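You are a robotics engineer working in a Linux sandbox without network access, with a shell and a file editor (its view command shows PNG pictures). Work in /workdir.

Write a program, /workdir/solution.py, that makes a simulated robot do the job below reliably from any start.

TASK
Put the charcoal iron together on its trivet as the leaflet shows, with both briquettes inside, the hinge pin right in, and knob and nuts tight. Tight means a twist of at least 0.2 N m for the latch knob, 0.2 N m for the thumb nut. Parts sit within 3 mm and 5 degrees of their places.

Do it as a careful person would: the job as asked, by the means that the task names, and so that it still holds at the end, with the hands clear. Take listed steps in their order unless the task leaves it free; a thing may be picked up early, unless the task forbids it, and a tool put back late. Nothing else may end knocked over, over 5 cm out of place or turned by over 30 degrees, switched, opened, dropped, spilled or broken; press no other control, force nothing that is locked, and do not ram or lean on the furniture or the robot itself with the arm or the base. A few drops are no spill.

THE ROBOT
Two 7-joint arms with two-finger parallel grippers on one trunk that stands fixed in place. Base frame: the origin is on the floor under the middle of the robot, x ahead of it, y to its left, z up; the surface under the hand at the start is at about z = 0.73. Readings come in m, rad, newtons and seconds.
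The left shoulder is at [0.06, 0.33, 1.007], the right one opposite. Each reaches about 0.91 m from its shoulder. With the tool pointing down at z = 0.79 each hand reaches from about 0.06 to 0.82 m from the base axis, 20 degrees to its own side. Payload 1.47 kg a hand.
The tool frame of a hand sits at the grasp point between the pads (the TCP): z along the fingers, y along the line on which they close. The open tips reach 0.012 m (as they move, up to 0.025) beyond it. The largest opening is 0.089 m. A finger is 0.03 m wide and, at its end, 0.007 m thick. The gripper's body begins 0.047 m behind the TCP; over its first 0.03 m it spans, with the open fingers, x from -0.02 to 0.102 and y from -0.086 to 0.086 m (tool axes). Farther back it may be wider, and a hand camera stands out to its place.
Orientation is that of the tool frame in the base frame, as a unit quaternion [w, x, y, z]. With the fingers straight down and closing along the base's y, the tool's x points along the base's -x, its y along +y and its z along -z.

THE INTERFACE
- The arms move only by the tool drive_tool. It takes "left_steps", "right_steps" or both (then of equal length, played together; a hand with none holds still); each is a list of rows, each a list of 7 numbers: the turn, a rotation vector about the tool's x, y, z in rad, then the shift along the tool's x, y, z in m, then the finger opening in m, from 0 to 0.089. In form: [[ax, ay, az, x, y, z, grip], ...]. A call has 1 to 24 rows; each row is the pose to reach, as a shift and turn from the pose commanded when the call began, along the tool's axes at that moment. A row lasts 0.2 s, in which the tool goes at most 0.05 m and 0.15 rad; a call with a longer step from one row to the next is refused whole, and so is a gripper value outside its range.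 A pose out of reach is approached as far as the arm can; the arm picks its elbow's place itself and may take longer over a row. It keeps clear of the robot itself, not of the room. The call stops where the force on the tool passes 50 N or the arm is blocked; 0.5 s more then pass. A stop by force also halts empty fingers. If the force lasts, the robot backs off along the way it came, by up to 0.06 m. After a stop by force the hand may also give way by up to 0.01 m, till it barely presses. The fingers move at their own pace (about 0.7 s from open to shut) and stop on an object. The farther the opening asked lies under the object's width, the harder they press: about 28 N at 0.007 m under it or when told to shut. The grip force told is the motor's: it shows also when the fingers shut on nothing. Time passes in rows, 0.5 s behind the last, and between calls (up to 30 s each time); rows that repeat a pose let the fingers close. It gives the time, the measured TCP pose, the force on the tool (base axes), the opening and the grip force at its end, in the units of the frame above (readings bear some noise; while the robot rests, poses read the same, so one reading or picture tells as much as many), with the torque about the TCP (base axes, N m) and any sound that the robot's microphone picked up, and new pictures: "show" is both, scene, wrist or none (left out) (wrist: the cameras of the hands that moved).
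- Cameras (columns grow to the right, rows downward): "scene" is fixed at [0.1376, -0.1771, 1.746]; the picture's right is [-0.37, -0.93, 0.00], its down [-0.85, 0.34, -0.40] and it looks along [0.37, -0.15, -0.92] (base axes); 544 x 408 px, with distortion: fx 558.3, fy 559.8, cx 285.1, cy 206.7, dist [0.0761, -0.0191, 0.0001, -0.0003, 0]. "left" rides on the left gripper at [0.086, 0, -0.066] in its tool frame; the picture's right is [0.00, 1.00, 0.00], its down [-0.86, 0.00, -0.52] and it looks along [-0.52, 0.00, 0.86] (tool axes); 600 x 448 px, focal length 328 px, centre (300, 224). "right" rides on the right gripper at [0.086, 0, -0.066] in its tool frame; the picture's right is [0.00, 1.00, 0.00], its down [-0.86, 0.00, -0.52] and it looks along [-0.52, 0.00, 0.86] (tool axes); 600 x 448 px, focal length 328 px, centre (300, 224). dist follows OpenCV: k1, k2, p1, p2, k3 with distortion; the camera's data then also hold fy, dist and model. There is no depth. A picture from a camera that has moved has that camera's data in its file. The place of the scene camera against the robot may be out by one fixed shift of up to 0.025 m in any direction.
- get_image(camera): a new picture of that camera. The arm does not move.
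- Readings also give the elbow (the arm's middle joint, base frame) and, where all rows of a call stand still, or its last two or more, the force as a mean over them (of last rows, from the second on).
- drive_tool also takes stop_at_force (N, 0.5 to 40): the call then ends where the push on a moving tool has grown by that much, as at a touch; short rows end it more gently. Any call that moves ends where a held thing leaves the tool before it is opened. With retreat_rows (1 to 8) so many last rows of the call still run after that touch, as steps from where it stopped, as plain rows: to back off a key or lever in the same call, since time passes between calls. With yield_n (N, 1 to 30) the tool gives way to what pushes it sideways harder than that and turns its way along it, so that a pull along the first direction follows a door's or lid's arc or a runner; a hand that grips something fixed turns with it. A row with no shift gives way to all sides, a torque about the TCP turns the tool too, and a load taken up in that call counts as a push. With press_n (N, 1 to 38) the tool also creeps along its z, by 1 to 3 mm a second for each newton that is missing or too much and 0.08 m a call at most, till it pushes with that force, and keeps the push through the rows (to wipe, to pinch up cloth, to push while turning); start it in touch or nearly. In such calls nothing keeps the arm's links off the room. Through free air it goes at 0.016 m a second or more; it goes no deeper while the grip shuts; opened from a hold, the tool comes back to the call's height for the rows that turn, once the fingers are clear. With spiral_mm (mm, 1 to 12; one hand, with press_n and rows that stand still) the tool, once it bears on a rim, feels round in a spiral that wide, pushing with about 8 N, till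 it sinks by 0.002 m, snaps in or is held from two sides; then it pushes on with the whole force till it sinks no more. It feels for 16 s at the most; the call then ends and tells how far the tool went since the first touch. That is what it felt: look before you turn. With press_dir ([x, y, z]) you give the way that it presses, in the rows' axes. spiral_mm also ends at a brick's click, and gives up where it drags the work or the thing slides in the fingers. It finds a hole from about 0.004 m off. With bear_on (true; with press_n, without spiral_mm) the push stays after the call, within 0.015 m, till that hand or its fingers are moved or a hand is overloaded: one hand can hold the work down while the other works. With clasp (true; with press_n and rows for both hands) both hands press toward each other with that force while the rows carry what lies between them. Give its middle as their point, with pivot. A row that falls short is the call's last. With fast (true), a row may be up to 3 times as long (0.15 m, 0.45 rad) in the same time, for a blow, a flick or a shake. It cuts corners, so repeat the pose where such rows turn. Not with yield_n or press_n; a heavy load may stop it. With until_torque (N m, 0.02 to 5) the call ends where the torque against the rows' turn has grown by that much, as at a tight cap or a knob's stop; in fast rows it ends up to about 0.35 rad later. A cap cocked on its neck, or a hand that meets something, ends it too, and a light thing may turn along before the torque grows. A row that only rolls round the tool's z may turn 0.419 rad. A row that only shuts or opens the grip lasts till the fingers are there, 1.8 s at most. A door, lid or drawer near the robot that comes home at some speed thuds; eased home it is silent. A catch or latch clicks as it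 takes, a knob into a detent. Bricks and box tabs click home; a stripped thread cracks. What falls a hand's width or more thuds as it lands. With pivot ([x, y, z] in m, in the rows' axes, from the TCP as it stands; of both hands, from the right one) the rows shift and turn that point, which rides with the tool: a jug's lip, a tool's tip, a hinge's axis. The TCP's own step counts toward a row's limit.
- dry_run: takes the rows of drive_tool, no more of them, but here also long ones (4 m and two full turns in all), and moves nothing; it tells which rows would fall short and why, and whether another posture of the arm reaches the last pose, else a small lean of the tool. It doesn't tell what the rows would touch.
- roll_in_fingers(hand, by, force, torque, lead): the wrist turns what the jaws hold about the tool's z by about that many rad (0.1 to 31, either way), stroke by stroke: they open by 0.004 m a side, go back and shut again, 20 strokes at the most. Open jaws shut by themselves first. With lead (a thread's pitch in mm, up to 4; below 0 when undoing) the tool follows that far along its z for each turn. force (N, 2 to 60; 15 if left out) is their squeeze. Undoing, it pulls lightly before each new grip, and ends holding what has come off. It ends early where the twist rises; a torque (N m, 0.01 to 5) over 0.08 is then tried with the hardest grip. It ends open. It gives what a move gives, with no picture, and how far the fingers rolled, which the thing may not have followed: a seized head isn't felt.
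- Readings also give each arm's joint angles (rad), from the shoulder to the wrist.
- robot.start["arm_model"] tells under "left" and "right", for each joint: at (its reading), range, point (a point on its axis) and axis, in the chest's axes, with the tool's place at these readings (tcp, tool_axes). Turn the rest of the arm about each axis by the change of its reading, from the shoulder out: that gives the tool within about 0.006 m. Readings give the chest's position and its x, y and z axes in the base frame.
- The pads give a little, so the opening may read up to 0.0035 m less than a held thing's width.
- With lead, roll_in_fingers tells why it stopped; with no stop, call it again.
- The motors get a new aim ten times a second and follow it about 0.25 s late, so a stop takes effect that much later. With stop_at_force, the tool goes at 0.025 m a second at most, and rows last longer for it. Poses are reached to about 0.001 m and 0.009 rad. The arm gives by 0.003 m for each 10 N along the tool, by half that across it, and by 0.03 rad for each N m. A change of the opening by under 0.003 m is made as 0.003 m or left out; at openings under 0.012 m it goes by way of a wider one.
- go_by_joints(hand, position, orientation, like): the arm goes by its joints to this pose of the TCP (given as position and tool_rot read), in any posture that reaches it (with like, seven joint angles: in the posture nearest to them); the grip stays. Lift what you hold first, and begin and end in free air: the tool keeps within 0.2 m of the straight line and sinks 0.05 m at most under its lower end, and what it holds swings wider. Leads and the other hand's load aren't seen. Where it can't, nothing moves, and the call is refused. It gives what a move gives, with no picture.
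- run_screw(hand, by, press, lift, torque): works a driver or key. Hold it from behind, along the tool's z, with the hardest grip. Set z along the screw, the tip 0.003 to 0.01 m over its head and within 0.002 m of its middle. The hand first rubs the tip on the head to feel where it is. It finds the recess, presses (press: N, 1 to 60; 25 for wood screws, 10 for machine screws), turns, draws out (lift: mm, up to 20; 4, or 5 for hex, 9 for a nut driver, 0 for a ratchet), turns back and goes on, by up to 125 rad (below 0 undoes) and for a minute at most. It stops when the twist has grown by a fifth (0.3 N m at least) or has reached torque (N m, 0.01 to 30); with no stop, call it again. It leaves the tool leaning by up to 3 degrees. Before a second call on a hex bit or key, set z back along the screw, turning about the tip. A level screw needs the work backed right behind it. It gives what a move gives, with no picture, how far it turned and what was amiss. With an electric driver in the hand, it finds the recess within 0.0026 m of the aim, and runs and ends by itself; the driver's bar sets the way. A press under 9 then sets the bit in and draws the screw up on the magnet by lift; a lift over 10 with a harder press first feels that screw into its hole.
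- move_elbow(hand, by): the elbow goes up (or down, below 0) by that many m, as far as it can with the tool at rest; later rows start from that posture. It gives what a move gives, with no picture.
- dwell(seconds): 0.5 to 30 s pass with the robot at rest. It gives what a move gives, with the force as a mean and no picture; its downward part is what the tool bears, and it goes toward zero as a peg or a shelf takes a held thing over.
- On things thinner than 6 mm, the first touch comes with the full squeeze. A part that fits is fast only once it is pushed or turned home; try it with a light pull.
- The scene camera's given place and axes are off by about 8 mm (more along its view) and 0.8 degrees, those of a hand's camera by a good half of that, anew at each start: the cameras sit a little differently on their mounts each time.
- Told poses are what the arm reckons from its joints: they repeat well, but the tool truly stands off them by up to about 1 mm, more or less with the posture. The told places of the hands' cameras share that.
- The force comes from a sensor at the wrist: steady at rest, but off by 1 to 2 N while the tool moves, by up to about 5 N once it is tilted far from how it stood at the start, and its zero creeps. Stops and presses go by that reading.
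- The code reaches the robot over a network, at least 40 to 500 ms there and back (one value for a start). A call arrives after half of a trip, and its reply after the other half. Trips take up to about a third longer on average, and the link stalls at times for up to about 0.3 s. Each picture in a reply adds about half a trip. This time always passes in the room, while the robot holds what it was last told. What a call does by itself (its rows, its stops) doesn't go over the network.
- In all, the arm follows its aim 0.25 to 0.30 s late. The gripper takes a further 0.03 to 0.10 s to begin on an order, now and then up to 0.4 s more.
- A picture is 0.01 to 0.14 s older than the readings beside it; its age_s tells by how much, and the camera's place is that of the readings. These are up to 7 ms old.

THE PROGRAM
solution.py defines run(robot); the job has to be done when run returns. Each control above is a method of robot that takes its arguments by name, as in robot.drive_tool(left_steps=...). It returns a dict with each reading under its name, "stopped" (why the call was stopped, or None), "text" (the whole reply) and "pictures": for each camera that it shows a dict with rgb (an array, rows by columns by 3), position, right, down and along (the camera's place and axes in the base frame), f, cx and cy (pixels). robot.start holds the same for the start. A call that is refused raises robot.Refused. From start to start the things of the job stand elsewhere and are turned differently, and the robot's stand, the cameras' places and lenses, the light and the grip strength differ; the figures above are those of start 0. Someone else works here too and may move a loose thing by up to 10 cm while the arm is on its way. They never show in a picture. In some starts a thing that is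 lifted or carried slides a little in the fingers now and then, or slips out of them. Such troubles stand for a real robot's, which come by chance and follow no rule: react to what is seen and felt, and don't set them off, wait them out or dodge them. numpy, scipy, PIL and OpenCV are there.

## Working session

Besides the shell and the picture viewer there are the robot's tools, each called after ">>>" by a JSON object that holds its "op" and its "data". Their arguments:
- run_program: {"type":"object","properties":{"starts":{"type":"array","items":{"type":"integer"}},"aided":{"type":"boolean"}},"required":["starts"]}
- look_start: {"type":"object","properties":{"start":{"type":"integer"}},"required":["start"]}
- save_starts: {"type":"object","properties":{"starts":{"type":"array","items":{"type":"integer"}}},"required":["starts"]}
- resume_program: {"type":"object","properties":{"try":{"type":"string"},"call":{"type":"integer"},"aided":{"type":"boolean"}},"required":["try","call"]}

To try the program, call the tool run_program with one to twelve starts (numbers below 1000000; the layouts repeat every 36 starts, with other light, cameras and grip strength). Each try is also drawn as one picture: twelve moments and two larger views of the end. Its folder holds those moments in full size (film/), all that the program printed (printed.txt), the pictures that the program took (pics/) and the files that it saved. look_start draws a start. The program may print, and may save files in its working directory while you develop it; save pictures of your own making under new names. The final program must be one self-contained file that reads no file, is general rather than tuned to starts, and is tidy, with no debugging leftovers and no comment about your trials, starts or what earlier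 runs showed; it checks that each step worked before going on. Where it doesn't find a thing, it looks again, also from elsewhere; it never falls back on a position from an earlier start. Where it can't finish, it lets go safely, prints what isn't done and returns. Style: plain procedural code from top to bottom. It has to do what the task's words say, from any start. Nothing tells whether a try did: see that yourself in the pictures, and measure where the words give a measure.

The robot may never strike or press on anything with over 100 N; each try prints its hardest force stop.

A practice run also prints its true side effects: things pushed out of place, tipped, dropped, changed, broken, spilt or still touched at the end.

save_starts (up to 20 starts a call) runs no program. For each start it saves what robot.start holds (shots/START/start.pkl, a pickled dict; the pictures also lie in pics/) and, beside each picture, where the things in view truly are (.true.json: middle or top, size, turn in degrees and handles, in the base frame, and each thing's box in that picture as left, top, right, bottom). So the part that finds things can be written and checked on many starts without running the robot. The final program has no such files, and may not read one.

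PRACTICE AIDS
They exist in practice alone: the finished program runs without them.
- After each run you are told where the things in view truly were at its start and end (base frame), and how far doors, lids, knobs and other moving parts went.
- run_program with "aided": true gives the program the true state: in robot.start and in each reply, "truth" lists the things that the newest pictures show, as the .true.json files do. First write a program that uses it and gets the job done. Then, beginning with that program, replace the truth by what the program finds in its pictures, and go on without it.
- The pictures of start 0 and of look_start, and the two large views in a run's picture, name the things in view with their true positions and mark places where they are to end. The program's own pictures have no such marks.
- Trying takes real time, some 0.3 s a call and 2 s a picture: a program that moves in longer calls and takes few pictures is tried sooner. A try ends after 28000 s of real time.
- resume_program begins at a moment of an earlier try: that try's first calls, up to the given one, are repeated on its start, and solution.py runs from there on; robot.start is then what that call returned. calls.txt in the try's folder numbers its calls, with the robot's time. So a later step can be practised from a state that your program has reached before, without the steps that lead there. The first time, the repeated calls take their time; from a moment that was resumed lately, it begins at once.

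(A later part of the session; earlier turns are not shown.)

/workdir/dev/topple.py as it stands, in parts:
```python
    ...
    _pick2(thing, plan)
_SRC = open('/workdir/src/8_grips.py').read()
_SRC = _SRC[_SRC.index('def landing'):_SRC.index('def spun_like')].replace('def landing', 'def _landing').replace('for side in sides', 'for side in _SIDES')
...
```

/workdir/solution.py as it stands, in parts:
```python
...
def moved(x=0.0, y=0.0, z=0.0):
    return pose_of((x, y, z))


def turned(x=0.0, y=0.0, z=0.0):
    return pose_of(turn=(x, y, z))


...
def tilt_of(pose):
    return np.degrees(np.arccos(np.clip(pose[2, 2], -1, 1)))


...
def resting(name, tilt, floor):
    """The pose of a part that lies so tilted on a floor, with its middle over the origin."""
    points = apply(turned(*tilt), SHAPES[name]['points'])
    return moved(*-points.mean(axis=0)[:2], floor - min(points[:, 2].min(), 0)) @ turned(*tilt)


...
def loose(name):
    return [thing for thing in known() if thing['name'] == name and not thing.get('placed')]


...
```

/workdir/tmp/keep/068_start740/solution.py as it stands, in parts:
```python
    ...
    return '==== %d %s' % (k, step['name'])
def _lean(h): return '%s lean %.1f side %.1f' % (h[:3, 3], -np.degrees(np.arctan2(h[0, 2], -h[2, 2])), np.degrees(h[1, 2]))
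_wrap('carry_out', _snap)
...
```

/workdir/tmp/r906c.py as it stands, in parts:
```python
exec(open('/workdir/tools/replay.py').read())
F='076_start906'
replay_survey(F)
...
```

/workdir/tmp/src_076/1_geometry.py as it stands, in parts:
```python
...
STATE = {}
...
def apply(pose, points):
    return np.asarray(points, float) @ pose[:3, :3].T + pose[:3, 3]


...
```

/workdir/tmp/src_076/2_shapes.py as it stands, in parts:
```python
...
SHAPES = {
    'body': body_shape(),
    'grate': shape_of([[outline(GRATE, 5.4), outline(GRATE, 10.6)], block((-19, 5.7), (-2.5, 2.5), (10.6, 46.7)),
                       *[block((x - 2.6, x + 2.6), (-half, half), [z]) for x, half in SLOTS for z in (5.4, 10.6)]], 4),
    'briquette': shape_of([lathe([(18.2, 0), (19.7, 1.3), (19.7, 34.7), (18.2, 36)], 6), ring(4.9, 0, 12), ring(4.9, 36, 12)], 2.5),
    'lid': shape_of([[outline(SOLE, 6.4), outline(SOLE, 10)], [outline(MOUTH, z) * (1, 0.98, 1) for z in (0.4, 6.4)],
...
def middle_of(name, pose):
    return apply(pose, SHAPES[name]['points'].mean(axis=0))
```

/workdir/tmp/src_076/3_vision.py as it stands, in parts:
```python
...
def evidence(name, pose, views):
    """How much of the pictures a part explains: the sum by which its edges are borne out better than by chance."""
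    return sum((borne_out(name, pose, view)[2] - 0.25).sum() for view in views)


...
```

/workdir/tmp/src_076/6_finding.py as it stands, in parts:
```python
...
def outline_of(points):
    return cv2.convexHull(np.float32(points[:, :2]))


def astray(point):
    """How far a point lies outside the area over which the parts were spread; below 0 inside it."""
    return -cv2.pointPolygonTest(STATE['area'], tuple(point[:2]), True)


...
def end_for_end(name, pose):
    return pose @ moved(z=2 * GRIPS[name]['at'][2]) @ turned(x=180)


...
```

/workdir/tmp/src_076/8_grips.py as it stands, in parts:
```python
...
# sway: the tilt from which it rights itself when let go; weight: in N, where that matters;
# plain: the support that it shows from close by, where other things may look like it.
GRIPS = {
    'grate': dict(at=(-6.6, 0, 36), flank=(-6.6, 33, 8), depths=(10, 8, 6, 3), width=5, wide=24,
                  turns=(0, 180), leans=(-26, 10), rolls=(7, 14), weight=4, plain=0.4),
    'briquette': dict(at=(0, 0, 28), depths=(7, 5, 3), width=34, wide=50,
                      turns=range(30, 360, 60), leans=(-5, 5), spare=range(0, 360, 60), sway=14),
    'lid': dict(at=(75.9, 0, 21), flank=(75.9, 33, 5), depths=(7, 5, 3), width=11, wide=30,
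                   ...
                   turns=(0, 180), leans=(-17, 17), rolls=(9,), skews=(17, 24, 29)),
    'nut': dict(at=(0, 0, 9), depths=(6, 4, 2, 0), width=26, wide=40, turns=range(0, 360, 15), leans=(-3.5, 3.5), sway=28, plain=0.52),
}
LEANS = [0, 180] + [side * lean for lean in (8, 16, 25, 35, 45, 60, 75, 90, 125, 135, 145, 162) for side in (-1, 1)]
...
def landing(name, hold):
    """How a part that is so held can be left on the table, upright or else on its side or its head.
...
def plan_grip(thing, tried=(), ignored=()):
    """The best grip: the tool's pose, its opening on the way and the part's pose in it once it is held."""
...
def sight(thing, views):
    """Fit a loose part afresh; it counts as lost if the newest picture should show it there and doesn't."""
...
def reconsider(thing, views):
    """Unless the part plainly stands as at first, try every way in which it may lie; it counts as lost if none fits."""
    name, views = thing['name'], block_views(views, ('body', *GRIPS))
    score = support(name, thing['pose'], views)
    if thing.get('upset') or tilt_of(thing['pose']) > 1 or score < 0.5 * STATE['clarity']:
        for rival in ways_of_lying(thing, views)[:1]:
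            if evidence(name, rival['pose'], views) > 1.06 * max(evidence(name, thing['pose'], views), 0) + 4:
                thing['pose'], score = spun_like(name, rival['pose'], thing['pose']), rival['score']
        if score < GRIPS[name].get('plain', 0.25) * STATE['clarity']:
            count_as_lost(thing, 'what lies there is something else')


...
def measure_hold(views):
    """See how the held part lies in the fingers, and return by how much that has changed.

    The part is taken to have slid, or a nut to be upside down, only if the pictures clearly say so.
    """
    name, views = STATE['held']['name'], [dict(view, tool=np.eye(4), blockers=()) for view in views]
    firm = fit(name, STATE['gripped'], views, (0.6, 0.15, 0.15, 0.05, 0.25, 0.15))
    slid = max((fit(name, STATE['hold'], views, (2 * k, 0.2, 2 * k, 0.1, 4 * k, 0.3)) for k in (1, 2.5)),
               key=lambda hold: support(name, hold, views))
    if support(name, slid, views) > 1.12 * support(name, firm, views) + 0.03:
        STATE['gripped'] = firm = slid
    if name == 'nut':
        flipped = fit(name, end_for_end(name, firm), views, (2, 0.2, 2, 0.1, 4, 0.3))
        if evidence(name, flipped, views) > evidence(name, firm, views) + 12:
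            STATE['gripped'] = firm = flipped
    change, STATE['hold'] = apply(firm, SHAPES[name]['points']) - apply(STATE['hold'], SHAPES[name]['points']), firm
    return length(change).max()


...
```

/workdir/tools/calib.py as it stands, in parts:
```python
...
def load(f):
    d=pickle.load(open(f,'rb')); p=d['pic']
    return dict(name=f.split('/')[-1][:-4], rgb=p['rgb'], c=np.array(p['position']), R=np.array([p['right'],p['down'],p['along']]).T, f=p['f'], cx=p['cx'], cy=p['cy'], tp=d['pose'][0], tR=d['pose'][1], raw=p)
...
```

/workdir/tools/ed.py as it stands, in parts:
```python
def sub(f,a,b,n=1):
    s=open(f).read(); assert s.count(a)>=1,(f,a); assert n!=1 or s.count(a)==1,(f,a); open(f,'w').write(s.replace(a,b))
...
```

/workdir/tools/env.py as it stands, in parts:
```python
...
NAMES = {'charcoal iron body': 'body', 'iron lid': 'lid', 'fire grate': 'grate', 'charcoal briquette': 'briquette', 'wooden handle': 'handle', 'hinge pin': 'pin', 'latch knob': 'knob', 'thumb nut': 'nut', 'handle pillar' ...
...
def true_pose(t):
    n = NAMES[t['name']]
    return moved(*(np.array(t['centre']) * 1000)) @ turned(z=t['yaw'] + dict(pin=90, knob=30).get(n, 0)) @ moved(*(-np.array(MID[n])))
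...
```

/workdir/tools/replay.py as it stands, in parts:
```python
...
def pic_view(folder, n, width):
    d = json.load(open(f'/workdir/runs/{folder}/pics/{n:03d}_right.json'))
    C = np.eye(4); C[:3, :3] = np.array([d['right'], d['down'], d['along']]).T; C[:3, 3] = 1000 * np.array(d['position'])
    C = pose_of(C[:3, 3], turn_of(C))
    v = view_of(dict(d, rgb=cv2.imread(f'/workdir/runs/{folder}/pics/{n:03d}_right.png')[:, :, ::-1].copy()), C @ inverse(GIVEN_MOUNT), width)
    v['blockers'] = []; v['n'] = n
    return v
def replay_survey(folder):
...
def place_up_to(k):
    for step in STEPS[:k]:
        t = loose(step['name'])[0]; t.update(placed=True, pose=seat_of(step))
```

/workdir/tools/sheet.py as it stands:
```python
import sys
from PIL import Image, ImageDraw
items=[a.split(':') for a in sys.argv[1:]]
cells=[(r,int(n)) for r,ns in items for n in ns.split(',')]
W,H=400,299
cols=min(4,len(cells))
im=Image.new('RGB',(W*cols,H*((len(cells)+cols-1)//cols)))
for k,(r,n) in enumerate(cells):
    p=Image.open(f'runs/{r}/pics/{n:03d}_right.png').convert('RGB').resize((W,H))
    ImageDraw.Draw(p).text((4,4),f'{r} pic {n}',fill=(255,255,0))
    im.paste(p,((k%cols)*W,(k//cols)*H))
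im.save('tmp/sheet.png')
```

```bash
cd /workdir && python3 - <<'EOF'
import sys; sys.path.insert(0,'tools')
from ed import *
sub('src/8_grips.py',"""        if evidence(name, flipped, views) > evidence(name, firm, views) + 12:
""","""        if all(evidence(name, flipped, views) > evidence(name, hold, views) + 8 for hold in (firm, slid, end_for_end(name, flipped))):
""")
sub('src/8_grips.py',"# plain: the support that it shows from close by, where other things may look like it.",
"# plain: the support that it must show from close by, among the parts and among the other things, which may look like it.")
sub('src/8_grips.py',"weight=4, plain=0.4)","weight=4, plain=(0.4, 0.4))")
sub('src/8_grips.py',"""width=26, wide=40, turns=range(0, 360, 15), leans=(-3.5, 3.5), sway=28, plain=0.52),""","""width=26, wide=40,
                turns=range(0, 360, 15), leans=(-3.5, 3.5), sway=28, plain=(0.28, 0.52)),""")
sub('src/8_grips.py',"""        if score < GRIPS[name].get('plain', 0.25) * STATE['clarity']:
""","""        least = np.interp(astray(middle_of(name, thing['pose'])), (10, 70), GRIPS[name].get('plain', (0.25, 0.25)))
        if score < least * STATE['clarity']:
""")
EOF
ls shots; cat > tmp/other.py <<'EOF'
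exec(open('/workdir/tools/env.py').read())
for d in sorted(glob.glob('/workdir/shots/*'),key=lambda d:int(d.split('/')[-1])):
    T={}
    for f in glob.glob(d+'/pics/*.true.json'):
        J=json.load(open(f)); J=J if isinstance(J,list) else J.get('things',J)
        for t in J:
            c=t.get('centre') or t.get('top') or t.get('middle')
            if c: T[t['name'],tuple(np.round(c,3))]=t
    own=[t for t in T.values() if t['name'] in NAMES]
    P=np.vstack([apply(true_pose(t),SHAPES[NAMES[t['name']]]['points']) for t in own]); STATE['area']=outline_of(P)
    oth=sorted((round(astray(1000*np.array(k[1]))),k[0]) for k,t in T.items() if t['name'] not in NAMES)
    print(d.split('/')[-1],len(own),oth[:6])
EOF
OMP_NUM_THREADS=1 python3 tmp/other.py 2>&1 | tail -20
```

```text
0
1
10
11
2
3
4
5
6
7
8
9
0 12 [(86, 'spacer tube'), (90, 'pressure screw'), (128, 'wing nut'), (200, 'crank')]
1 12 [(63, 'pressure screw'), (96, 'wing nut'), (136, 'crank')]
2 12 [(34, 'spacer tube'), (76, 'pressure screw'), (132, 'wing nut'), (218, 'crank')]
3 12 [(74, 'pressure screw'), (92, 'spacer tube'), (108, 'wing nut'), (192, 'crank')]
4 12 [(65, 'pressure screw'), (71, 'spacer tube'), (75, 'wing nut'), (85, 'crank')]
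5 12 [(78, 'pressure screw'), (89, 'wing nut'), (114, 'crank'), (171, 'wing nut')]
6 12 [(59, 'pressure screw'), (87, 'wing nut'), (98, 'spacer tube'), (144, 'crank')]
7 12 [(57, 'pressure screw'), (62, 'spacer tube'), (91, 'wing nut'), (174, 'crank')]
8 12 [(80, 'crank'), (89, 'pressure screw'), (89, 'wing nut'), (104, 'spacer tube')]
9 11 [(97, 'wing nut'), (103, 'pressure screw'), (147, 'spacer tube'), (158, 'crank'), (163, 'thick washer')]
10 10 [(74, 'spacer tube'), (84, 'pressure screw'), (111, 'wing nut'), (123, 'spacer tube'), (155, 'thick washer'), (173, 'coil spring')]
11 12 [(86, 'pressure screw'), (98, 'spacer tube'), (118, 'wing nut'), (172, 'crank')]
```

```bash
cd /workdir && sed -i 's/(10, 70), GRIPS\[name\]/(0, 50), GRIPS[name]/' src/8_grips.py && cat > tmp/r906e.py <<'EOF'
exec(open('/workdir/tools/replay.py').read())
F='076_start906'
replay_survey(F)
place_up_to(10)
t=loose('nut')[0]
def _lean(h): return '%s lean %.1f' % (h[:3, 3], -np.degrees(np.arctan2(h[0, 2], -h[2, 2])))
V=[pic_view(F,n,40) for n in (559,562)]
sight(t,V[:1]); sight(t,V); reconsider(t,V); p=plan_grip(t)
STATE.update(held=t,hold=p['hold'],gripped=p['hold'])
measure_hold([pic_view(F,570,26)]); print('hold',_lean(STATE['hold']),'lands at tilt',tilt_of(landing('nut',STATE['hold'])[2]))
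STATE['held']=None; t['upset']=True
for pics,pose in (((586,590),None),((669,673),None),((1132,1135),None),((747,751),(587,155)),((869,872),(581,152)),((869,872),(515,142)),((1211,1214),(437,96))):
    t.update(lost=False,score=0.45,pose=moved(*(pose or (443,-62)))@turned(z=-30)@resting('nut',(0,90,0),STATE['table']+8*bool(pose)))
    V=[pic_view(F,n,40) for n in pics]
    try: reconsider(t,V); print(pics,'accepted',middle_of('nut',t['pose']).round(),tilt_of(t['pose']).round())
    except Setback as e: print(pics,'rejected:',e)
EOF
OMP_NUM_THREADS=1 python3 tmp/r906e.py && python3 tools/build.py && cp solution.py tmp/final_077.py && rm -rf tmp/src_077 && cp -r src tmp/src_077 && diff tmp/final_076.py solution.py; md5sum solution.py
```

```text
hold [-4.06  0.04 30.95] lean 45.3 lands at tilt 0.0
(586, 590) accepted [444. -62. 742.] 88.0
(669, 673) accepted [442. -60. 741.] 89.0
(1132, 1135) accepted [442. -60. 741.] 89.0
(747, 751) rejected: what lies there is something else
(869, 872) rejected: what lies there is something else
(869, 872) rejected: what lies there is something else
(1211, 1214) rejected: what lies there is something else
1194c1194
< # plain: the support that it shows from close by, where other things may look like it.
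---
> # plain: the support that it must show from close by, among the parts and among the other things, which may look like it.
1197c1197
<                   turns=(0, 180), leans=(-26, 10), rolls=(7, 14), weight=4, plain=0.4),
---
>                   turns=(0, 180), leans=(-26, 10), rolls=(7, 14), weight=4, plain=(0.4, 0.4)),
1209c1209,1210
<     'nut': dict(at=(0, 0, 9), depths=(6, 4, 2, 0), width=26, wide=40, turns=range(0, 360, 15), leans=(-3.5, 3.5), sway=28, plain=0.52),
---
>     'nut': dict(at=(0, 0, 9), depths=(6, 4, 2, 0), width=26, wide=40,
>                 turns=range(0, 360, 15), leans=(-3.5, 3.5), sway=28, plain=(0.28, 0.52)),
1371c1372,1373
<         if score < GRIPS[name].get('plain', 0.25) * STATE['clarity']:
---
>         least = np.interp(astray(middle_of(name, thing['pose'])), (0, 50), GRIPS[name].get('plain', (0.25, 0.25)))
>         if score < least * STATE['clarity']:
1459c1461
<         if evidence(name, flipped, views) > evidence(name, firm, views) + 12:
---
>         if all(evidence(name, flipped, views) > evidence(name, hold, views) + 8 for hold in (firm, slid, end_for_end(name, flipped))):
2b59fe23cb8d48df9cfb7a69f49d21b7  solution.py
```

>>> {"op": "run_program", "data": {"starts": [942,901,902,903,905,907]}}

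```text
start 942: the program ran to its end; ended at 1352 s after 683 calls; force stops 0; side effects: none; picture: runs/077_start942/film.png
truly, at the start (base frame, m): fire grate middle [0.452, -0.066, 0.754], turned -90.0 degrees; charcoal briquette middle [0.32, -0.042, 0.748], turned 178.0 degrees; charcoal briquette middle [0.313, -0.178, 0.748], turned 134.0 degrees; iron lid middle [0.591, -0.329, 0.783], turned -84.0 degrees; hinge pin middle [0.487, -0.57, 0.746], turned -90.0 degrees; handle pillar middle [0.341, -0.279, 0.758], turned 48.0 degrees; handle pillar middle [0.365, -0.372, 0.758], turned 72.0 degrees; wooden handle middle [0.298, -0.386, 0.743], turned -104.0 degrees; latch knob middle [0.405, -0.536, 0.753], turned 37.0 degrees; thumb nut middle [0.422, -0.434, 0.742], turned -69.0 degrees; thumb nut middle [0.458, -0.506, 0.745], turned 165.0 degrees; pressure screw middle [0.505, 0.065, 0.767], turned -90.0 degrees; charcoal iron body middle [0.46, -0.293, 0.791], turned -90.0 degrees; spacer tube middle [0.58, 0.05, 0.764], turned -90.0 degrees; wing nut middle [0.435, 0.095, 0.749], turned -90.0 degrees; spacer tube middle [0.58, 0.1, 0.764], turned -90.0 degrees
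truly, at the end (base frame, m): fire grate middle [0.46, -0.285, 0.783], turned -90.0 degrees; iron lid middle [0.459, -0.293, 0.866], turned -90.0 degrees; hinge pin middle [0.452, -0.194, 0.822], turned -90.0 degrees; handle pillar middle [0.46, -0.231, 0.852], turned 23.0 degrees; handle pillar middle [0.46, -0.33, 0.852], turned 112.0 degrees; wooden handle middle [0.46, -0.28, 0.893], turned 90.0 degrees; latch knob middle [0.459, -0.376, 0.839], turned -11.0 degrees; thumb nut middle [0.459, -0.33, 0.913], turned 92.0 degrees; thumb nut middle [0.46, -0.23, 0.913], turned -130.0 degrees; charcoal iron body middle [0.459, -0.293, 0.791], turned -90.0 degrees; lower roller middle [0.404, 0.425, 0.759], turned 180.0 degrees; leaflet middle [0.799, -0.245, 0.863], turned -83.0 degrees; wing nut middle [0.435, 0.18, 0.749], turned -90.0 degrees; thick washer middle [0.515, 0.195, 0.749], turned -90.0 degrees; crank middle [0.322, 0.13, 0.741], turned 0.0 degrees; coil spring middle [0.58, 0.2, 0.753], turned -90.0 degrees
grate: it isn't where it was
done

start 901: the program ran to its end; ended at 1841 s after 955 calls; force stops 0; side effects: none; picture: runs/077_start901/film.png
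truly, at the start (base frame, m): fire grate middle [0.632, -0.019, 0.754], turned -88.0 degrees; charcoal briquette middle [0.366, 0.024, 0.748], turned -61.0 degrees; charcoal briquette middle [0.377, -0.105, 0.748], turned -122.0 degrees; iron lid middle [0.665, -0.227, 0.783], turned -95.0 degrees; hinge pin middle [0.537, -0.52, 0.746], turned -90.0 degrees; handle pillar middle [0.361, -0.348, 0.758], turned 164.0 degrees; handle pillar middle [0.362, -0.204, 0.758], turned -101.0 degrees; wooden handle middle [0.545, -0.583, 0.743], turned -2.0 degrees; latch knob middle [0.504, -0.434, 0.753], turned -62.0 degrees; thumb nut middle [0.63, -0.399, 0.737], turned 112.0 degrees; thumb nut middle [0.726, -0.409, 0.737], turned 62.0 degrees; pressure screw middle [0.555, 0.115, 0.767], turned -90.0 degrees; charcoal iron body middle [0.51, -0.243, 0.791], turned -90.0 degrees; wing nut middle [0.485, 0.145, 0.749], turned -90.0 degrees; crank middle [0.372, 0.18, 0.741], turned 0.0 degrees; spacer tube middle [0.63, 0.1, 0.764], turned -90.0 degrees
truly, at the end (base frame, m): fire grate middle [0.51, -0.235, 0.783], turned -91.0 degrees; charcoal briquette middle [0.511, -0.187, 0.788], turned -90.0 degrees; charcoal briquette middle [0.509, -0.269, 0.788], turned -151.0 degrees; iron lid middle [0.51, -0.243, 0.866], turned -91.0 degrees; handle pillar middle [0.51, -0.28, 0.852], turned 156.0 degrees; handle pillar middle [0.511, -0.18, 0.852], turned -125.0 degrees; wooden handle middle [0.511, -0.23, 0.893], turned -91.0 degrees; latch knob middle [0.509, -0.326, 0.839], turned -73.0 degrees; thumb nut middle [0.511, -0.18, 0.913], turned 173.0 degrees; thumb nut middle [0.509, -0.28, 0.913], turned 12.0 degrees; charcoal iron body middle [0.51, -0.243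, 0.791], turned -91.0 degrees; lower roller middle [0.454, 0.475, 0.759], turned 180.0 degrees; wing nut middle [0.485, 0.23, 0.749], turned -90.0 degrees; crank middle [0.372, 0.18, 0.741], turned 0.0 degrees; thick washer middle [0.565, 0.245, 0.749], turned -90.0 degrees; leaflet middle [0.869, -0.138, 0.863], turned -91.0 degrees
briquette: it slipped out of the fingers
briquette: it slipped out of the fingers
briquette: the hand met something
briquette: it isn't where it was
briquette: it slipped out of the fingers
nut: it slipped out of the fingers
done

start 902: the program ran to its end; ended at 1175 s after 611 calls; force stops 0; side effects: none; picture: runs/077_start902/film.png
truly, at the start (base frame, m): fire grate middle [0.64, -0.01, 0.754], turned 82.0 degrees; charcoal briquette middle [0.361, -0.158, 0.748], turned -179.0 degrees; charcoal briquette middle [0.525, -0.001, 0.748], turned -69.0 degrees; iron lid middle [0.65, -0.221, 0.783], turned -104.0 degrees; hinge pin middle [0.537, -0.52, 0.746], turned -90.0 degrees; handle pillar middle [0.406, -0.142, 0.758], turned -23.0 degrees; handle pillar middle [0.668, -0.494, 0.758], turned -47.0 degrees; wooden handle middle [0.377, -0.332, 0.743], turned -79.0 degrees; latch knob middle [0.403, -0.523, 0.745], turned -35.0 degrees; thumb nut middle [0.53, -0.446, 0.745], turned 118.0 degrees; thumb nut middle [0.675, -0.37, 0.737], turned 24.0 degrees; charcoal iron body middle [0.51, -0.243, 0.791], turned -90.0 degrees; pressure screw middle [0.555, 0.115, 0.767], turned -90.0 degrees; wing nut middle [0.485, 0.145, 0.749], turned -90.0 degrees; crank middle [0.372, 0.18, 0.741], turned 0.0 degrees
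truly, at the end (base frame, m): fire grate middle [0.51, -0.236, 0.783], turned -91.0 degrees; charcoal briquette middle [0.51, -0.186, 0.788], turned 90.0 degrees; charcoal briquette middle [0.509, -0.268, 0.788], turned -150.0 degrees; iron lid middle [0.51, -0.243, 0.866], turned -91.0 degrees; hinge pin middle [0.503, -0.144, 0.822], turned -91.0 degrees; handle pillar middle [0.511, -0.18, 0.852], turned -53.0 degrees; handle pillar middle [0.509, -0.28, 0.852], turned -112.0 degrees; wooden handle middle [0.51, -0.229, 0.893], turned -91.0 degrees; latch knob middle [0.509, -0.326, 0.839], turned -130.0 degrees; thumb nut middle [0.511, -0.18, 0.913], turned -143.0 degrees; thumb nut middle [0.509, -0.28, 0.913], turned -8.0 degrees; charcoal iron body middle [0.51, -0.243, 0.791], turned -91.0 degrees; wing nut middle [0.485, 0.23, 0.749], turned -90.0 degrees; crank middle [0.372, 0.18, 0.741], turned 0.0 degrees; leaflet middle [0.872, -0.196, 0.863], turned -91.0 degrees; thick washer middle [0.565, 0.245, 0.749], turned -90.0 degrees
done

start 903: the program ran to its end; ended at 1945 s after 993 calls; force stops 0; side effects: none; picture: runs/077_start903/film.png
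truly, at the start (base frame, m): fire grate middle [0.485, -0.032, 0.754], turned 85.0 degrees; charcoal briquette middle [0.375, -0.089, 0.748], turned 170.0 degrees; charcoal briquette middle [0.309, -0.067, 0.748], turned 110.0 degrees; iron lid middle [0.63, -0.217, 0.783], turned -91.0 degrees; hinge pin middle [0.487, -0.52, 0.746], turned -90.0 degrees; handle pillar middle [0.541, -0.333, 0.758], turned 69.0 degrees; handle pillar middle [0.574, -0.495, 0.758], turned 40.0 degrees; wooden handle middle [0.324, -0.334, 0.743], turned 34.0 degrees; latch knob middle [0.406, -0.505, 0.753], turned -19.0 degrees; thumb nut middle [0.486, -0.396, 0.745], turned 75.0 degrees; thumb nut middle [0.471, -0.451, 0.745], turned -62.0 degrees; pressure screw middle [0.505, 0.115, 0.767], turned -90.0 degrees; spacer tube middle [0.58, 0.1, 0.764], turned -90.0 degrees; wing nut middle [0.435, 0.145, 0.749], turned -90.0 degrees; spacer tube middle [0.58, 0.15, 0.764], turned -90.0 degrees; thick washer middle [0.515, 0.185, 0.749], turned -90.0 degrees
truly, at the end (base frame, m): fire grate middle [0.459, -0.236, 0.783], turned -90.0 degrees; charcoal briquette middle [0.459, -0.269, 0.788], turned 90.0 degrees; iron lid middle [0.459, -0.243, 0.866], turned -90.0 degrees; hinge pin middle [0.452, -0.144, 0.822], turned -90.0 degrees; handle pillar middle [0.459, -0.281, 0.852], turned 65.0 degrees; handle pillar middle [0.46, -0.18, 0.852], turned -23.0 degrees; wooden handle middle [0.459, -0.229, 0.893], turned 90.0 degrees; latch knob middle [0.459, -0.326, 0.839], turned -17.0 degrees; thumb nut middle [0.459, -0.28, 0.913], turned 163.0 degrees; thumb nut middle [0.46, -0.18, 0.913], turned 9.0 degrees; charcoal iron body middle [0.459, -0.243, 0.791], turned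 -90.0 degrees; upper roller middle [0.324, 0.49, 0.759], turned 180.0 degrees; lower roller middle [0.404, 0.475, 0.759], turned 180.0 degrees; wing nut middle [0.435, 0.23, 0.749], turned -90.0 degrees; crank middle [0.322, 0.18, 0.741], turned 0.0 degrees; thick washer middle [0.515, 0.245, 0.749], turned -90.0 degrees
briquette: it slipped out of the fingers
knob: it slipped out of the fingers
knob: it slipped out of the fingers
knob: it slipped out of the fingers
knob: it slipped out of the fingers
knob: it slipped out of the fingers
knob: it isn't where it was
knob: it slipped out of the fingers
done

start 905: the program ran to its end; ended at 1276 s after 629 calls; force stops 0; side effects: none; picture: runs/077_start905/film.png
truly, at the start (base frame, m): fire grate middle [0.711, -0.027, 0.754], turned 169.0 degrees; charcoal briquette middle [0.51, 0.053, 0.748], turned 177.0 degrees; charcoal briquette middle [0.472, -0.049, 0.748], turned 45.0 degrees; iron lid middle [0.751, -0.29, 0.783], turned -85.0 degrees; hinge pin middle [0.637, -0.52, 0.746], turned -90.0 degrees; handle pillar middle [0.499, -0.178, 0.758], turned -119.0 degrees; handle pillar middle [0.481, -0.374, 0.758], turned 163.0 degrees; wooden handle middle [0.481, -0.487, 0.743], turned -99.0 degrees; latch knob middle [0.557, -0.453, 0.753], turned 39.0 degrees; thumb nut middle [0.634, -0.422, 0.745], turned -78.0 degrees; thumb nut middle [0.67, -0.472, 0.745], turned 45.0 degrees; pressure screw middle [0.655, 0.115, 0.767], turned -90.0 degrees; crank middle [0.472, 0.18, 0.741], turned 0.0 degrees; wing nut middle [0.585, 0.145, 0.749], turned -90.0 degrees; wing nut middle [0.585, 0.23, 0.749], turned -90.0 degrees; charcoal iron body middle [0.61, -0.243, 0.791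], turned -90.0 degrees
truly, at the end (base frame, m): fire grate middle [0.61, -0.237, 0.783], turned -91.0 degrees; charcoal briquette middle [0.609, -0.269, 0.788], turned 150.0 degrees; charcoal briquette middle [0.61, -0.187, 0.788], turned -31.0 degrees; iron lid middle [0.61, -0.243, 0.866], turned -90.0 degrees; hinge pin middle [0.603, -0.144, 0.822], turned -90.0 degrees; handle pillar middle [0.611, -0.18, 0.852], turned -159.0 degrees; handle pillar middle [0.609, -0.28, 0.852], turned 158.0 degrees; wooden handle middle [0.61, -0.23, 0.893], turned 90.0 degrees; latch knob middle [0.609, -0.326, 0.839], turned -12.0 degrees; thumb nut middle [0.611, -0.18, 0.913], turned -92.0 degrees; thumb nut middle [0.61, -0.28, 0.913], turned 111.0 degrees; charcoal iron body middle [0.61, -0.243, 0.791], turned -91.0 degrees; leaflet middle [0.932, -0.179, 0.863], turned -89.0 degrees; upper roller middle [0.474, 0.49, 0.759], turned 180.0 degrees; crank middle [0.472, 0.18, 0.741], turned 0.0 degrees; lower roller middle [0.554, 0.475, 0.759], turned 180.0 degrees
done

start 907: the program ran to its end; ended at 1214 s after 652 calls; force stops 0; side effects: none; picture: runs/077_start907/film.png
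truly, at the start (base frame, m): fire grate middle [0.597, -0.116, 0.754], turned -88.0 degrees; charcoal briquette middle [0.46, -0.122, 0.748], turned 157.0 degrees; charcoal briquette middle [0.441, -0.316, 0.748], turned 78.0 degrees; iron lid middle [0.703, -0.376, 0.783], turned 76.0 degrees; hinge pin middle [0.587, -0.62, 0.746], turned -90.0 degrees; handle pillar middle [0.452, -0.643, 0.758], turned 12.0 degrees; handle pillar middle [0.746, -0.568, 0.758], turned 127.0 degrees; wooden handle middle [0.421, -0.534, 0.743], turned 128.0 degrees; latch knob middle [0.523, -0.611, 0.753], turned -95.0 degrees; thumb nut middle [0.566, -0.515, 0.745], turned -81.0 degrees; thumb nut middle [0.533, -0.568, 0.745], turned -90.0 degrees; pressure screw middle [0.605, 0.015, 0.767], turned -90.0 degrees; wing nut middle [0.535, 0.045, 0.749], turned -90.0 degrees; crank middle [0.422, 0.08, 0.741], turned 0.0 degrees; wing nut middle [0.535, 0.13, 0.749], turned -90.0 degrees; thick washer middle [0.615, 0.085, 0.749], turned -90.0 degrees
truly, at the end (base frame, m): fire grate middle [0.559, -0.336, 0.783], turned -91.0 degrees; charcoal briquette middle [0.56, -0.287, 0.788], turned 90.0 degrees; charcoal briquette middle [0.56, -0.369, 0.788], turned 30.0 degrees; iron lid middle [0.559, -0.343, 0.866], turned -91.0 degrees; hinge pin middle [0.553, -0.244, 0.822], turned -91.0 degrees; handle pillar middle [0.559, -0.38, 0.852], turned -12.0 degrees; handle pillar middle [0.56, -0.281, 0.852], turned 111.0 degrees; wooden handle middle [0.56, -0.33, 0.893], turned 89.0 degrees; latch knob middle [0.559, -0.426, 0.839], turned 113.0 degrees; thumb nut middle [0.56, -0.28, 0.913], turned -9.0 degrees; thumb nut middle [0.559, -0.38, 0.913], turned -12.0 degrees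; charcoal iron body middle [0.56, -0.343, 0.791], turned -90.0 degrees; upper roller middle [0.424, 0.39, 0.759], turned 180.0 degrees; lower roller middle [0.504, 0.375, 0.759], turned 180.0 degrees; leaflet middle [0.918, -0.276, 0.863], turned -89.0 degrees
grate: it isn't where it was
nut: it slipped out of the fingers
done
```

```bash
cd /workdir && cat > tools/before_lid.py <<'EOF'
"""sheet of the hand-camera pictures that look into the body with the most parts in it (just before the lid goes on)"""
import sys, json, glob, os, numpy as np
for F in sys.argv[1:]:
    ns=sorted(int(os.path.basename(f).split('_')[0]) for f in glob.glob(f'runs/{F}/pics/*_right.json'))
    out=[]
    for n in ns[16:]:
        d=json.load(open(f'runs/{F}/pics/{n:03d}_right.json')); p=np.array(d['position'])*1000; a=np.array(d['along'])
        out.append('%d(%.0f,%.0f,%.0f)'%(n,*p))
    print(F,' '.join(out))
EOF
python3 tools/before_lid.py 077_start903 | fold -w 220
```

```text
077_start903 60(445,52,961) 63(493,48,936) 66(493,47,886) 72(494,47,866) 79(462,-314,950) 83(461,-313,955) 95(374,10,954) 98(391,-36,931) 101(391,-36,880) 106(391,-36,861) 110(456,-288,961) 112(551,-233,961) 116(504,-260
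,943) 118(552,-233,966) 120(456,-288,966) 124(503,-261,948) 135(344,6,955) 139(393,-3,930) 141(393,-3,880) 147(392,-4,861) 152(420,-184,1052) 154(471,-185,1070) 157(470,-104,1070) 159(420,-104,1052) 161(421,-24,1052) 163
(471,-24,1069) 166(444,10,956) 169(462,-38,931) 171(461,-38,880) 177(462,-36,860) 180(551,-316,962) 183(456,-371,961) 186(503,-344,950) 198(585,-118,948) 201(633,-120,923) 204(634,-120,873) 209(634,-119,853) 214(461,-144
,942) 227(538,-470,946) 229(539,-520,922) 231(539,-520,872) 236(539,-520,852) 242(450,-199,948) 244(450,-89,948) 247(450,-144,919) 271(504,-485,947) 273(488,-532,922) 275(488,-532,873) 281(488,-532,853) 286(420,-493,1052
) 288(471,-494,1070) 290(470,-454,1070) 292(421,-453,1052) 294(421,-414,1052) 296(471,-412,1070) 300(370,-442,972) 303(418,-456,950) 305(414,-484,909) 310(413,-507,896) 315(420,-493,1052) 317(481,-494,1070) 319(481,-433,
1070) 321(420,-434,1052) 323(420,-374,1052) 325(481,-373,1070) 328(436,-488,939) 330(429,-537,920) 332(428,-543,871) 337(429,-549,850) 357(606,-78,960) 361(574,-127,922) 363(592,-164,893) 368(611,-192,888) 374(550,-284,1
070) 378(630,-283,1070) 380(631,-202,1069) 382(551,-202,1070) 385(550,-123,1069) 387(630,-123,1070) 392(595,-368,935) 395(634,-349,908) 397(644,-337,863) 402(657,-334,843) 419(602,-48,959) 422(553,-112,921) 425(569,-44,9
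59) 429(538,-85,907) 431(562,-122,884) 436(581,-152,885) 442(551,-258,1070) 444(631,-259,1070) 446(630,-178,1070) 449(551,-179,1070) 451(550,-98,1070) 453(631,-98,1070) 457(628,-34,862) 460(594,-73,829) 463(603,-108,797)
 468(614,-133,792) 481(605,-75,959) 484(547,-141,923) 488(567,-67,958) 491(536,-111,906) 495(561,-147,883) 505(551,-282,1070) 507(630,-282,1070) 509(630,-202,1070) 511(550,-202,1070) 513(550,-122,1069) 516(631,-121,1069)
 520(554,-6,861) 523(589,-22,827) 525(604,-61,804) 531(605,-84,791) 542(604,-75,959) 546(551,-282,1070) 548(631,-283,1070) 550(631,-202,1070) 552(551,-202,1070) 554(551,-122,1069) 556(631,-122,1070) 560(420,-446,1052) 56
2(501,-447,1069) 564(610,-448,1071) 566(610,-298,1070) 568(501,-297,1070) 570(421,-297,1053) 572(421,-148,1051) 574(501,-148,1070) 576(611,-147,1070) 578(610,2,1069) 580(500,2,1069) 582(421,2,1052) 585(584,-81,961) 588(5
56,-132,922) 590(583,-163,892) 595(603,-186,888) 602(551,-272,1070) 604(630,-273,1070) 606(630,-194,1070) 608(551,-192,1070) 610(550,-113,1070) 612(631,-114,1070) 614(630,-104,938) 617(675,-125,913) 620(676,-125,863) 625
(675,-125,843) 628(551,-374,1023) 630(457,-428,1023) 633(503,-400,940) 776(558,-395,971) 778(604,-414,946) 780(605,-414,896) 785(605,-413,874) 788(547,-234,1060) 790(547,-126,1060) 793(548,-182,1055) 804(625,-276,970) 80
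6(628,-325,946) 808(628,-324,896) 813(628,-323,875) 815(545,-337,1060) 817(548,-226,1060) 820(546,-281,1055) 840(411,-328,944) 842(405,-297,915) 846(225,-340,942) 848(253,-382,917) 850(253,-382,866) 855(253,-382,847) 857
(404,-316,1030) 859(514,-317,1030) 862(459,-316,1026) 871(572,-444,945) 873(550,-488,921) 875(549,-488,871) 880(549,-488,850) 883(552,-133,1026) 885(458,-77,1026) 888(507,-105,1020) 955(584,-417,948) 957(548,-454,924) 95
9(549,-454,873) 964(549,-455,854) 966(553,-234,1027) 968(458,-177,1028) 971(505,-203,1022)
```

View /workdir/runs/077_start903/film.png

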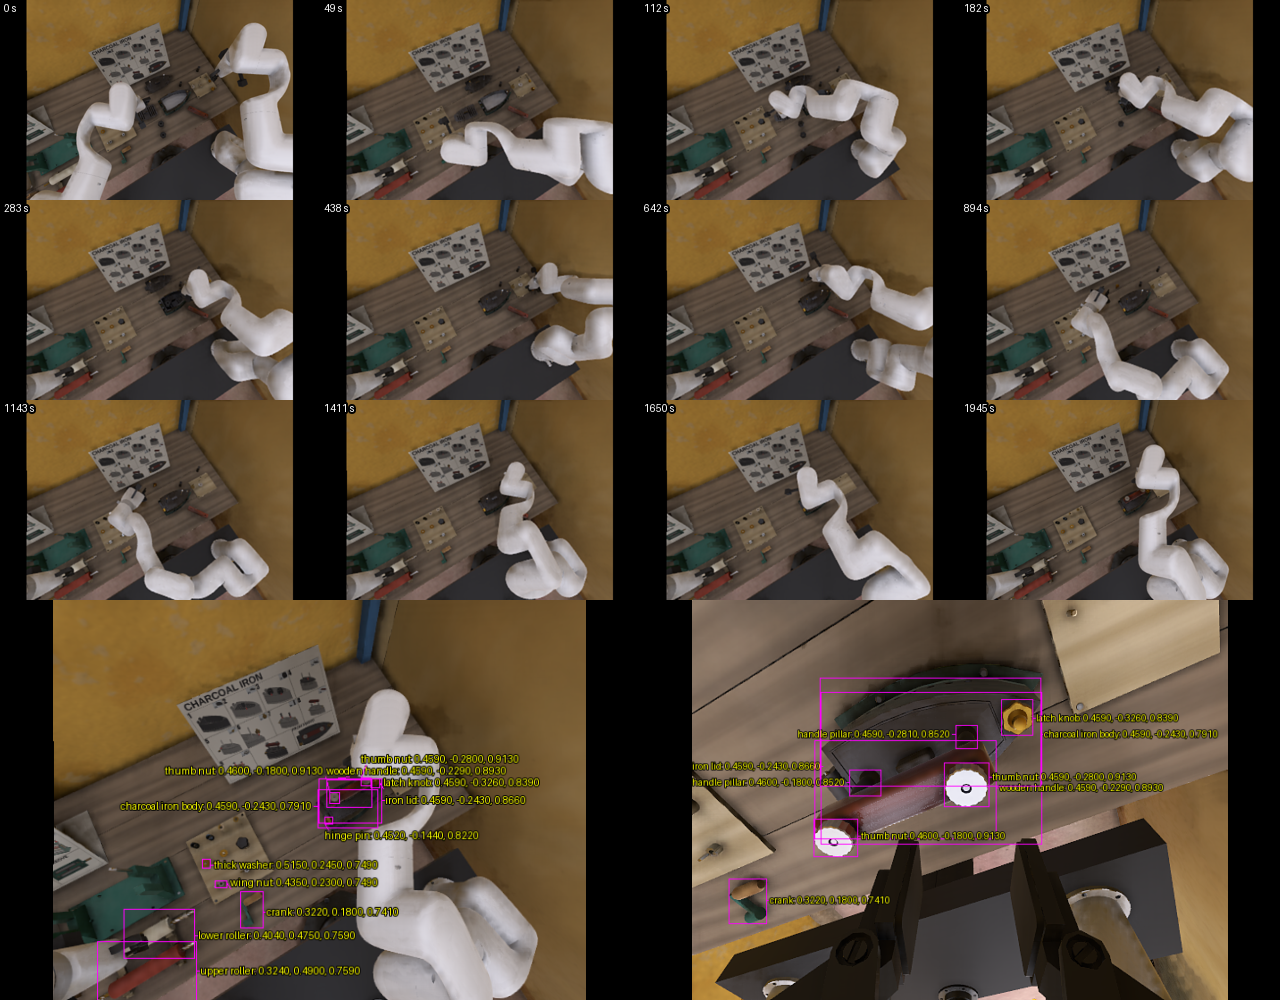

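```bash
cd /workdir && python3 tools/sheet.py 077_start903:281,305,310,337,363,368,402,431,436,468,495,531,542,590,595,625; awk '$1>=275 && $1<=290 || $1>=305 && $1<=316|| $1>=363 && $1<=375|| $1>=431 && $1<=443' runs/077_start903/calls.txt | tr '\n' ';' | sed 's/ s drive_tool//g'
```

```text
275 516.1;276 518.0;277 518.9;278 520.4;279 521.2;280 523.2;281 524.1;282 525.6;283 526.4;284 528.4;285 529.2;286 548.9;287 549.8;288 551.6;289 552.4;290 561.3;305 591.9;306 592.9;307 594.3;308 596.0;309 598.8;310 600.4;311 602.6;312 605.4;313 606.4;314 607.4;315 608.3;316 610.1;363 723.3;364 724.3;365 725.7;366 727.4;367 730.2;368 732.5;369 735.6;370 737.2;371 738.2;372 739.2;373 740.0;374 741.8;375 744.5;431 879.9;432 880.7;433 882.5;434 884.9;435 885.7;436 894.1;437 895.0;438 895.8;439 897.7;440 900.7;441 901.5;442 912.7;443 914.0;
```

View /workdir/tmp/sheet.png

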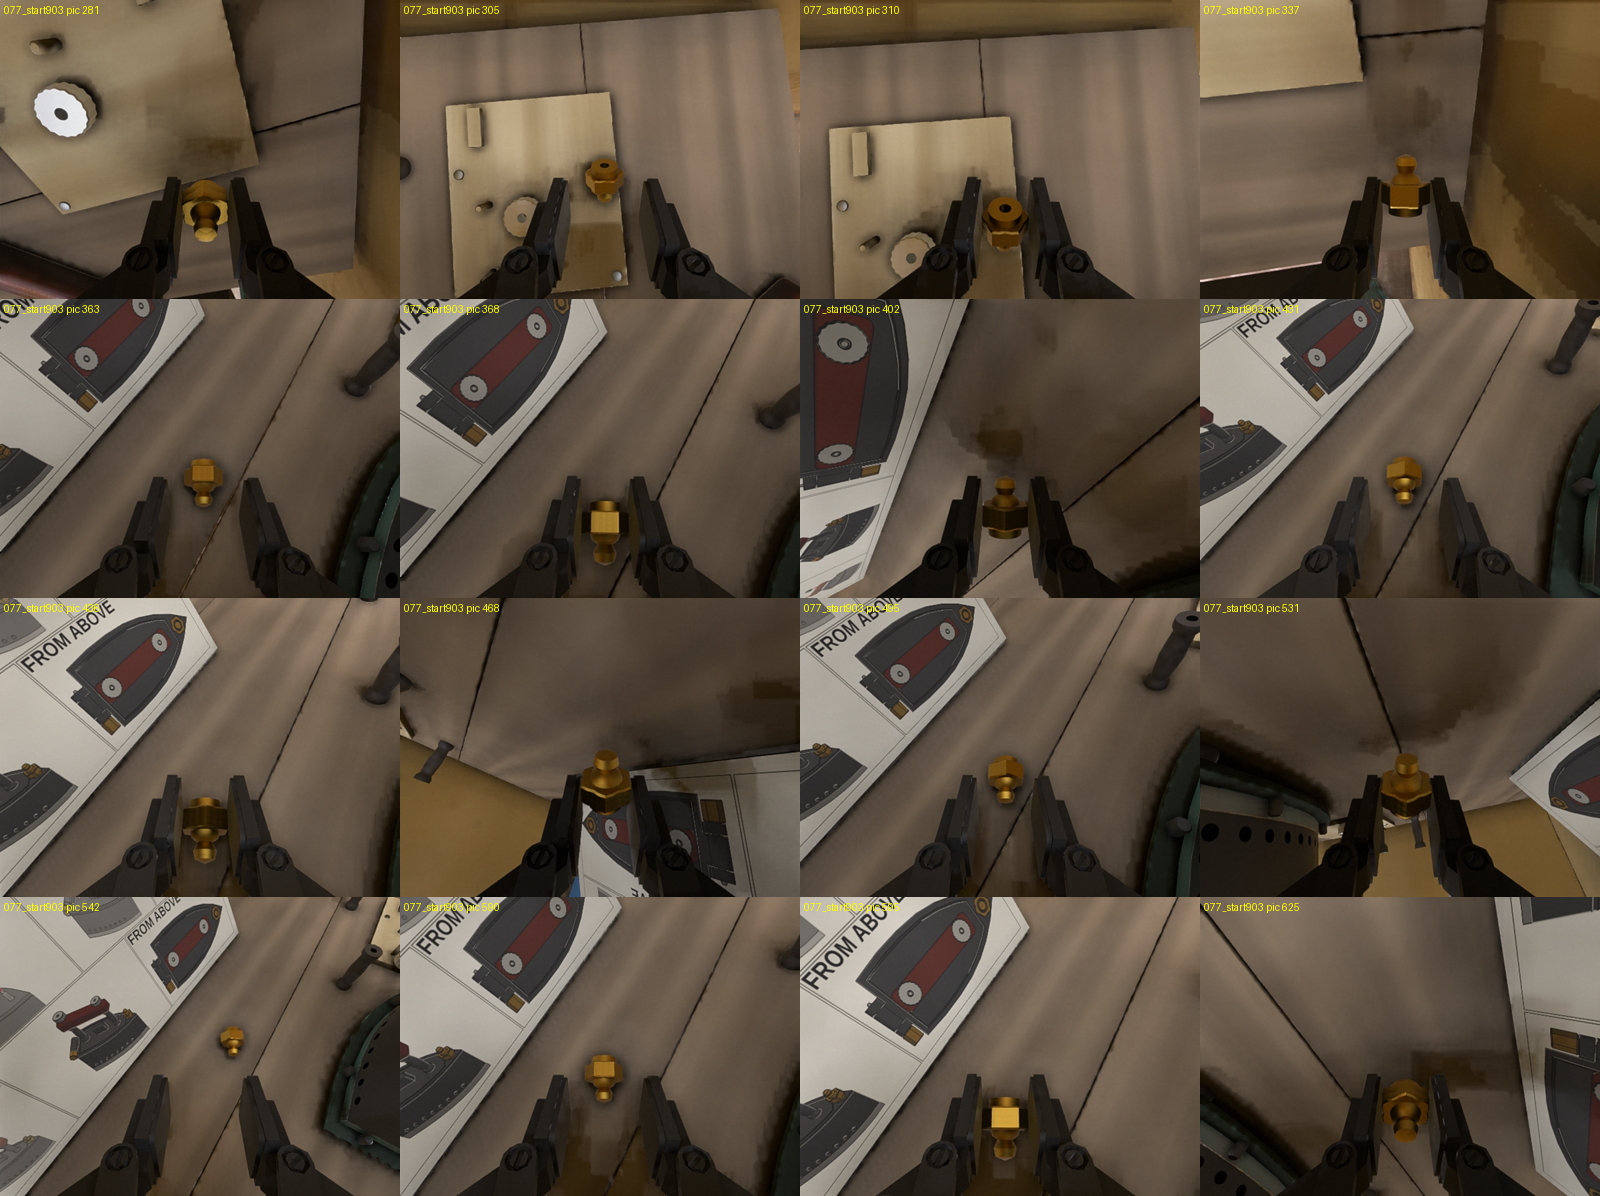

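```bash
cd /workdir && python3 tools/before_lid.py 077_start942 | cut -c1-900; python3 tools/before_lid.py 077_start901 | tr ' ' '\n' | awk -F'[(,)]' '$2>430 && $2<620 && $3>-260 && $3<-60 && $4>1010 && $4<1066' | tr '\n' ' '
```

```text
077_start942 57(421,-496,1051) 59(501,-497,1069) 62(611,-497,1070) 64(611,-347,1069) 67(501,-347,1069) 69(420,-347,1051) 71(420,-197,1051) 74(501,-197,1069) 76(611,-196,1069) 79(610,-47,1069) 81(500,-47,1069) 84(421,-48,1050) 89(502,29,960) 92(453,28,936) 95(452,28,885) 98(422,-144,1051) 100(502,-144,1069) 103(502,-64,1069) 105(422,-64,1051) 107(423,16,1052) 109(502,15,1069) 113(590,-136,959) 116(541,-142,935) 119(541,-142,885) 124(541,-142,865) 128(516,-364,960) 130(406,-364,959) 133(460,-364,948) 143(374,45,954) 147(402,3,930) 149(398,1,880) 154(397,1,860) 158(457,-339,959) 160(552,-284,960) 163(504,-311,942) 173(340,-80,955) 177(376,-117,930) 179(375,-117,880) 184(375,-116,860) 188(456,-419,960) 190(551,-365,960) 193(504,-393,942) 205(650,-396,948) 208(600,-401,923) 210(600,-401,874) 216(600,-401,853) 220(461,-367,942) 223(460,-365,944) 234(538,-518,948) 236(539,-570,923) 238(539,-569
576(596,-233,1060) 578(596,-124,1060) 581(596,-182,1056) 647(597,-227,1058) 763(604,-133,1024) 765(510,-76,1024) 768(556,-104,1019) 875(603,-232,1020) 877(509,-176,1022) 880(556,-202,1016) 
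```

```bash
cd /workdir && python3 tools/sheet.py 077_start942:188,190,193,205 077_start903:180,183,186,198 077_start901:576,578,763,875
```

```text
(no output)
```

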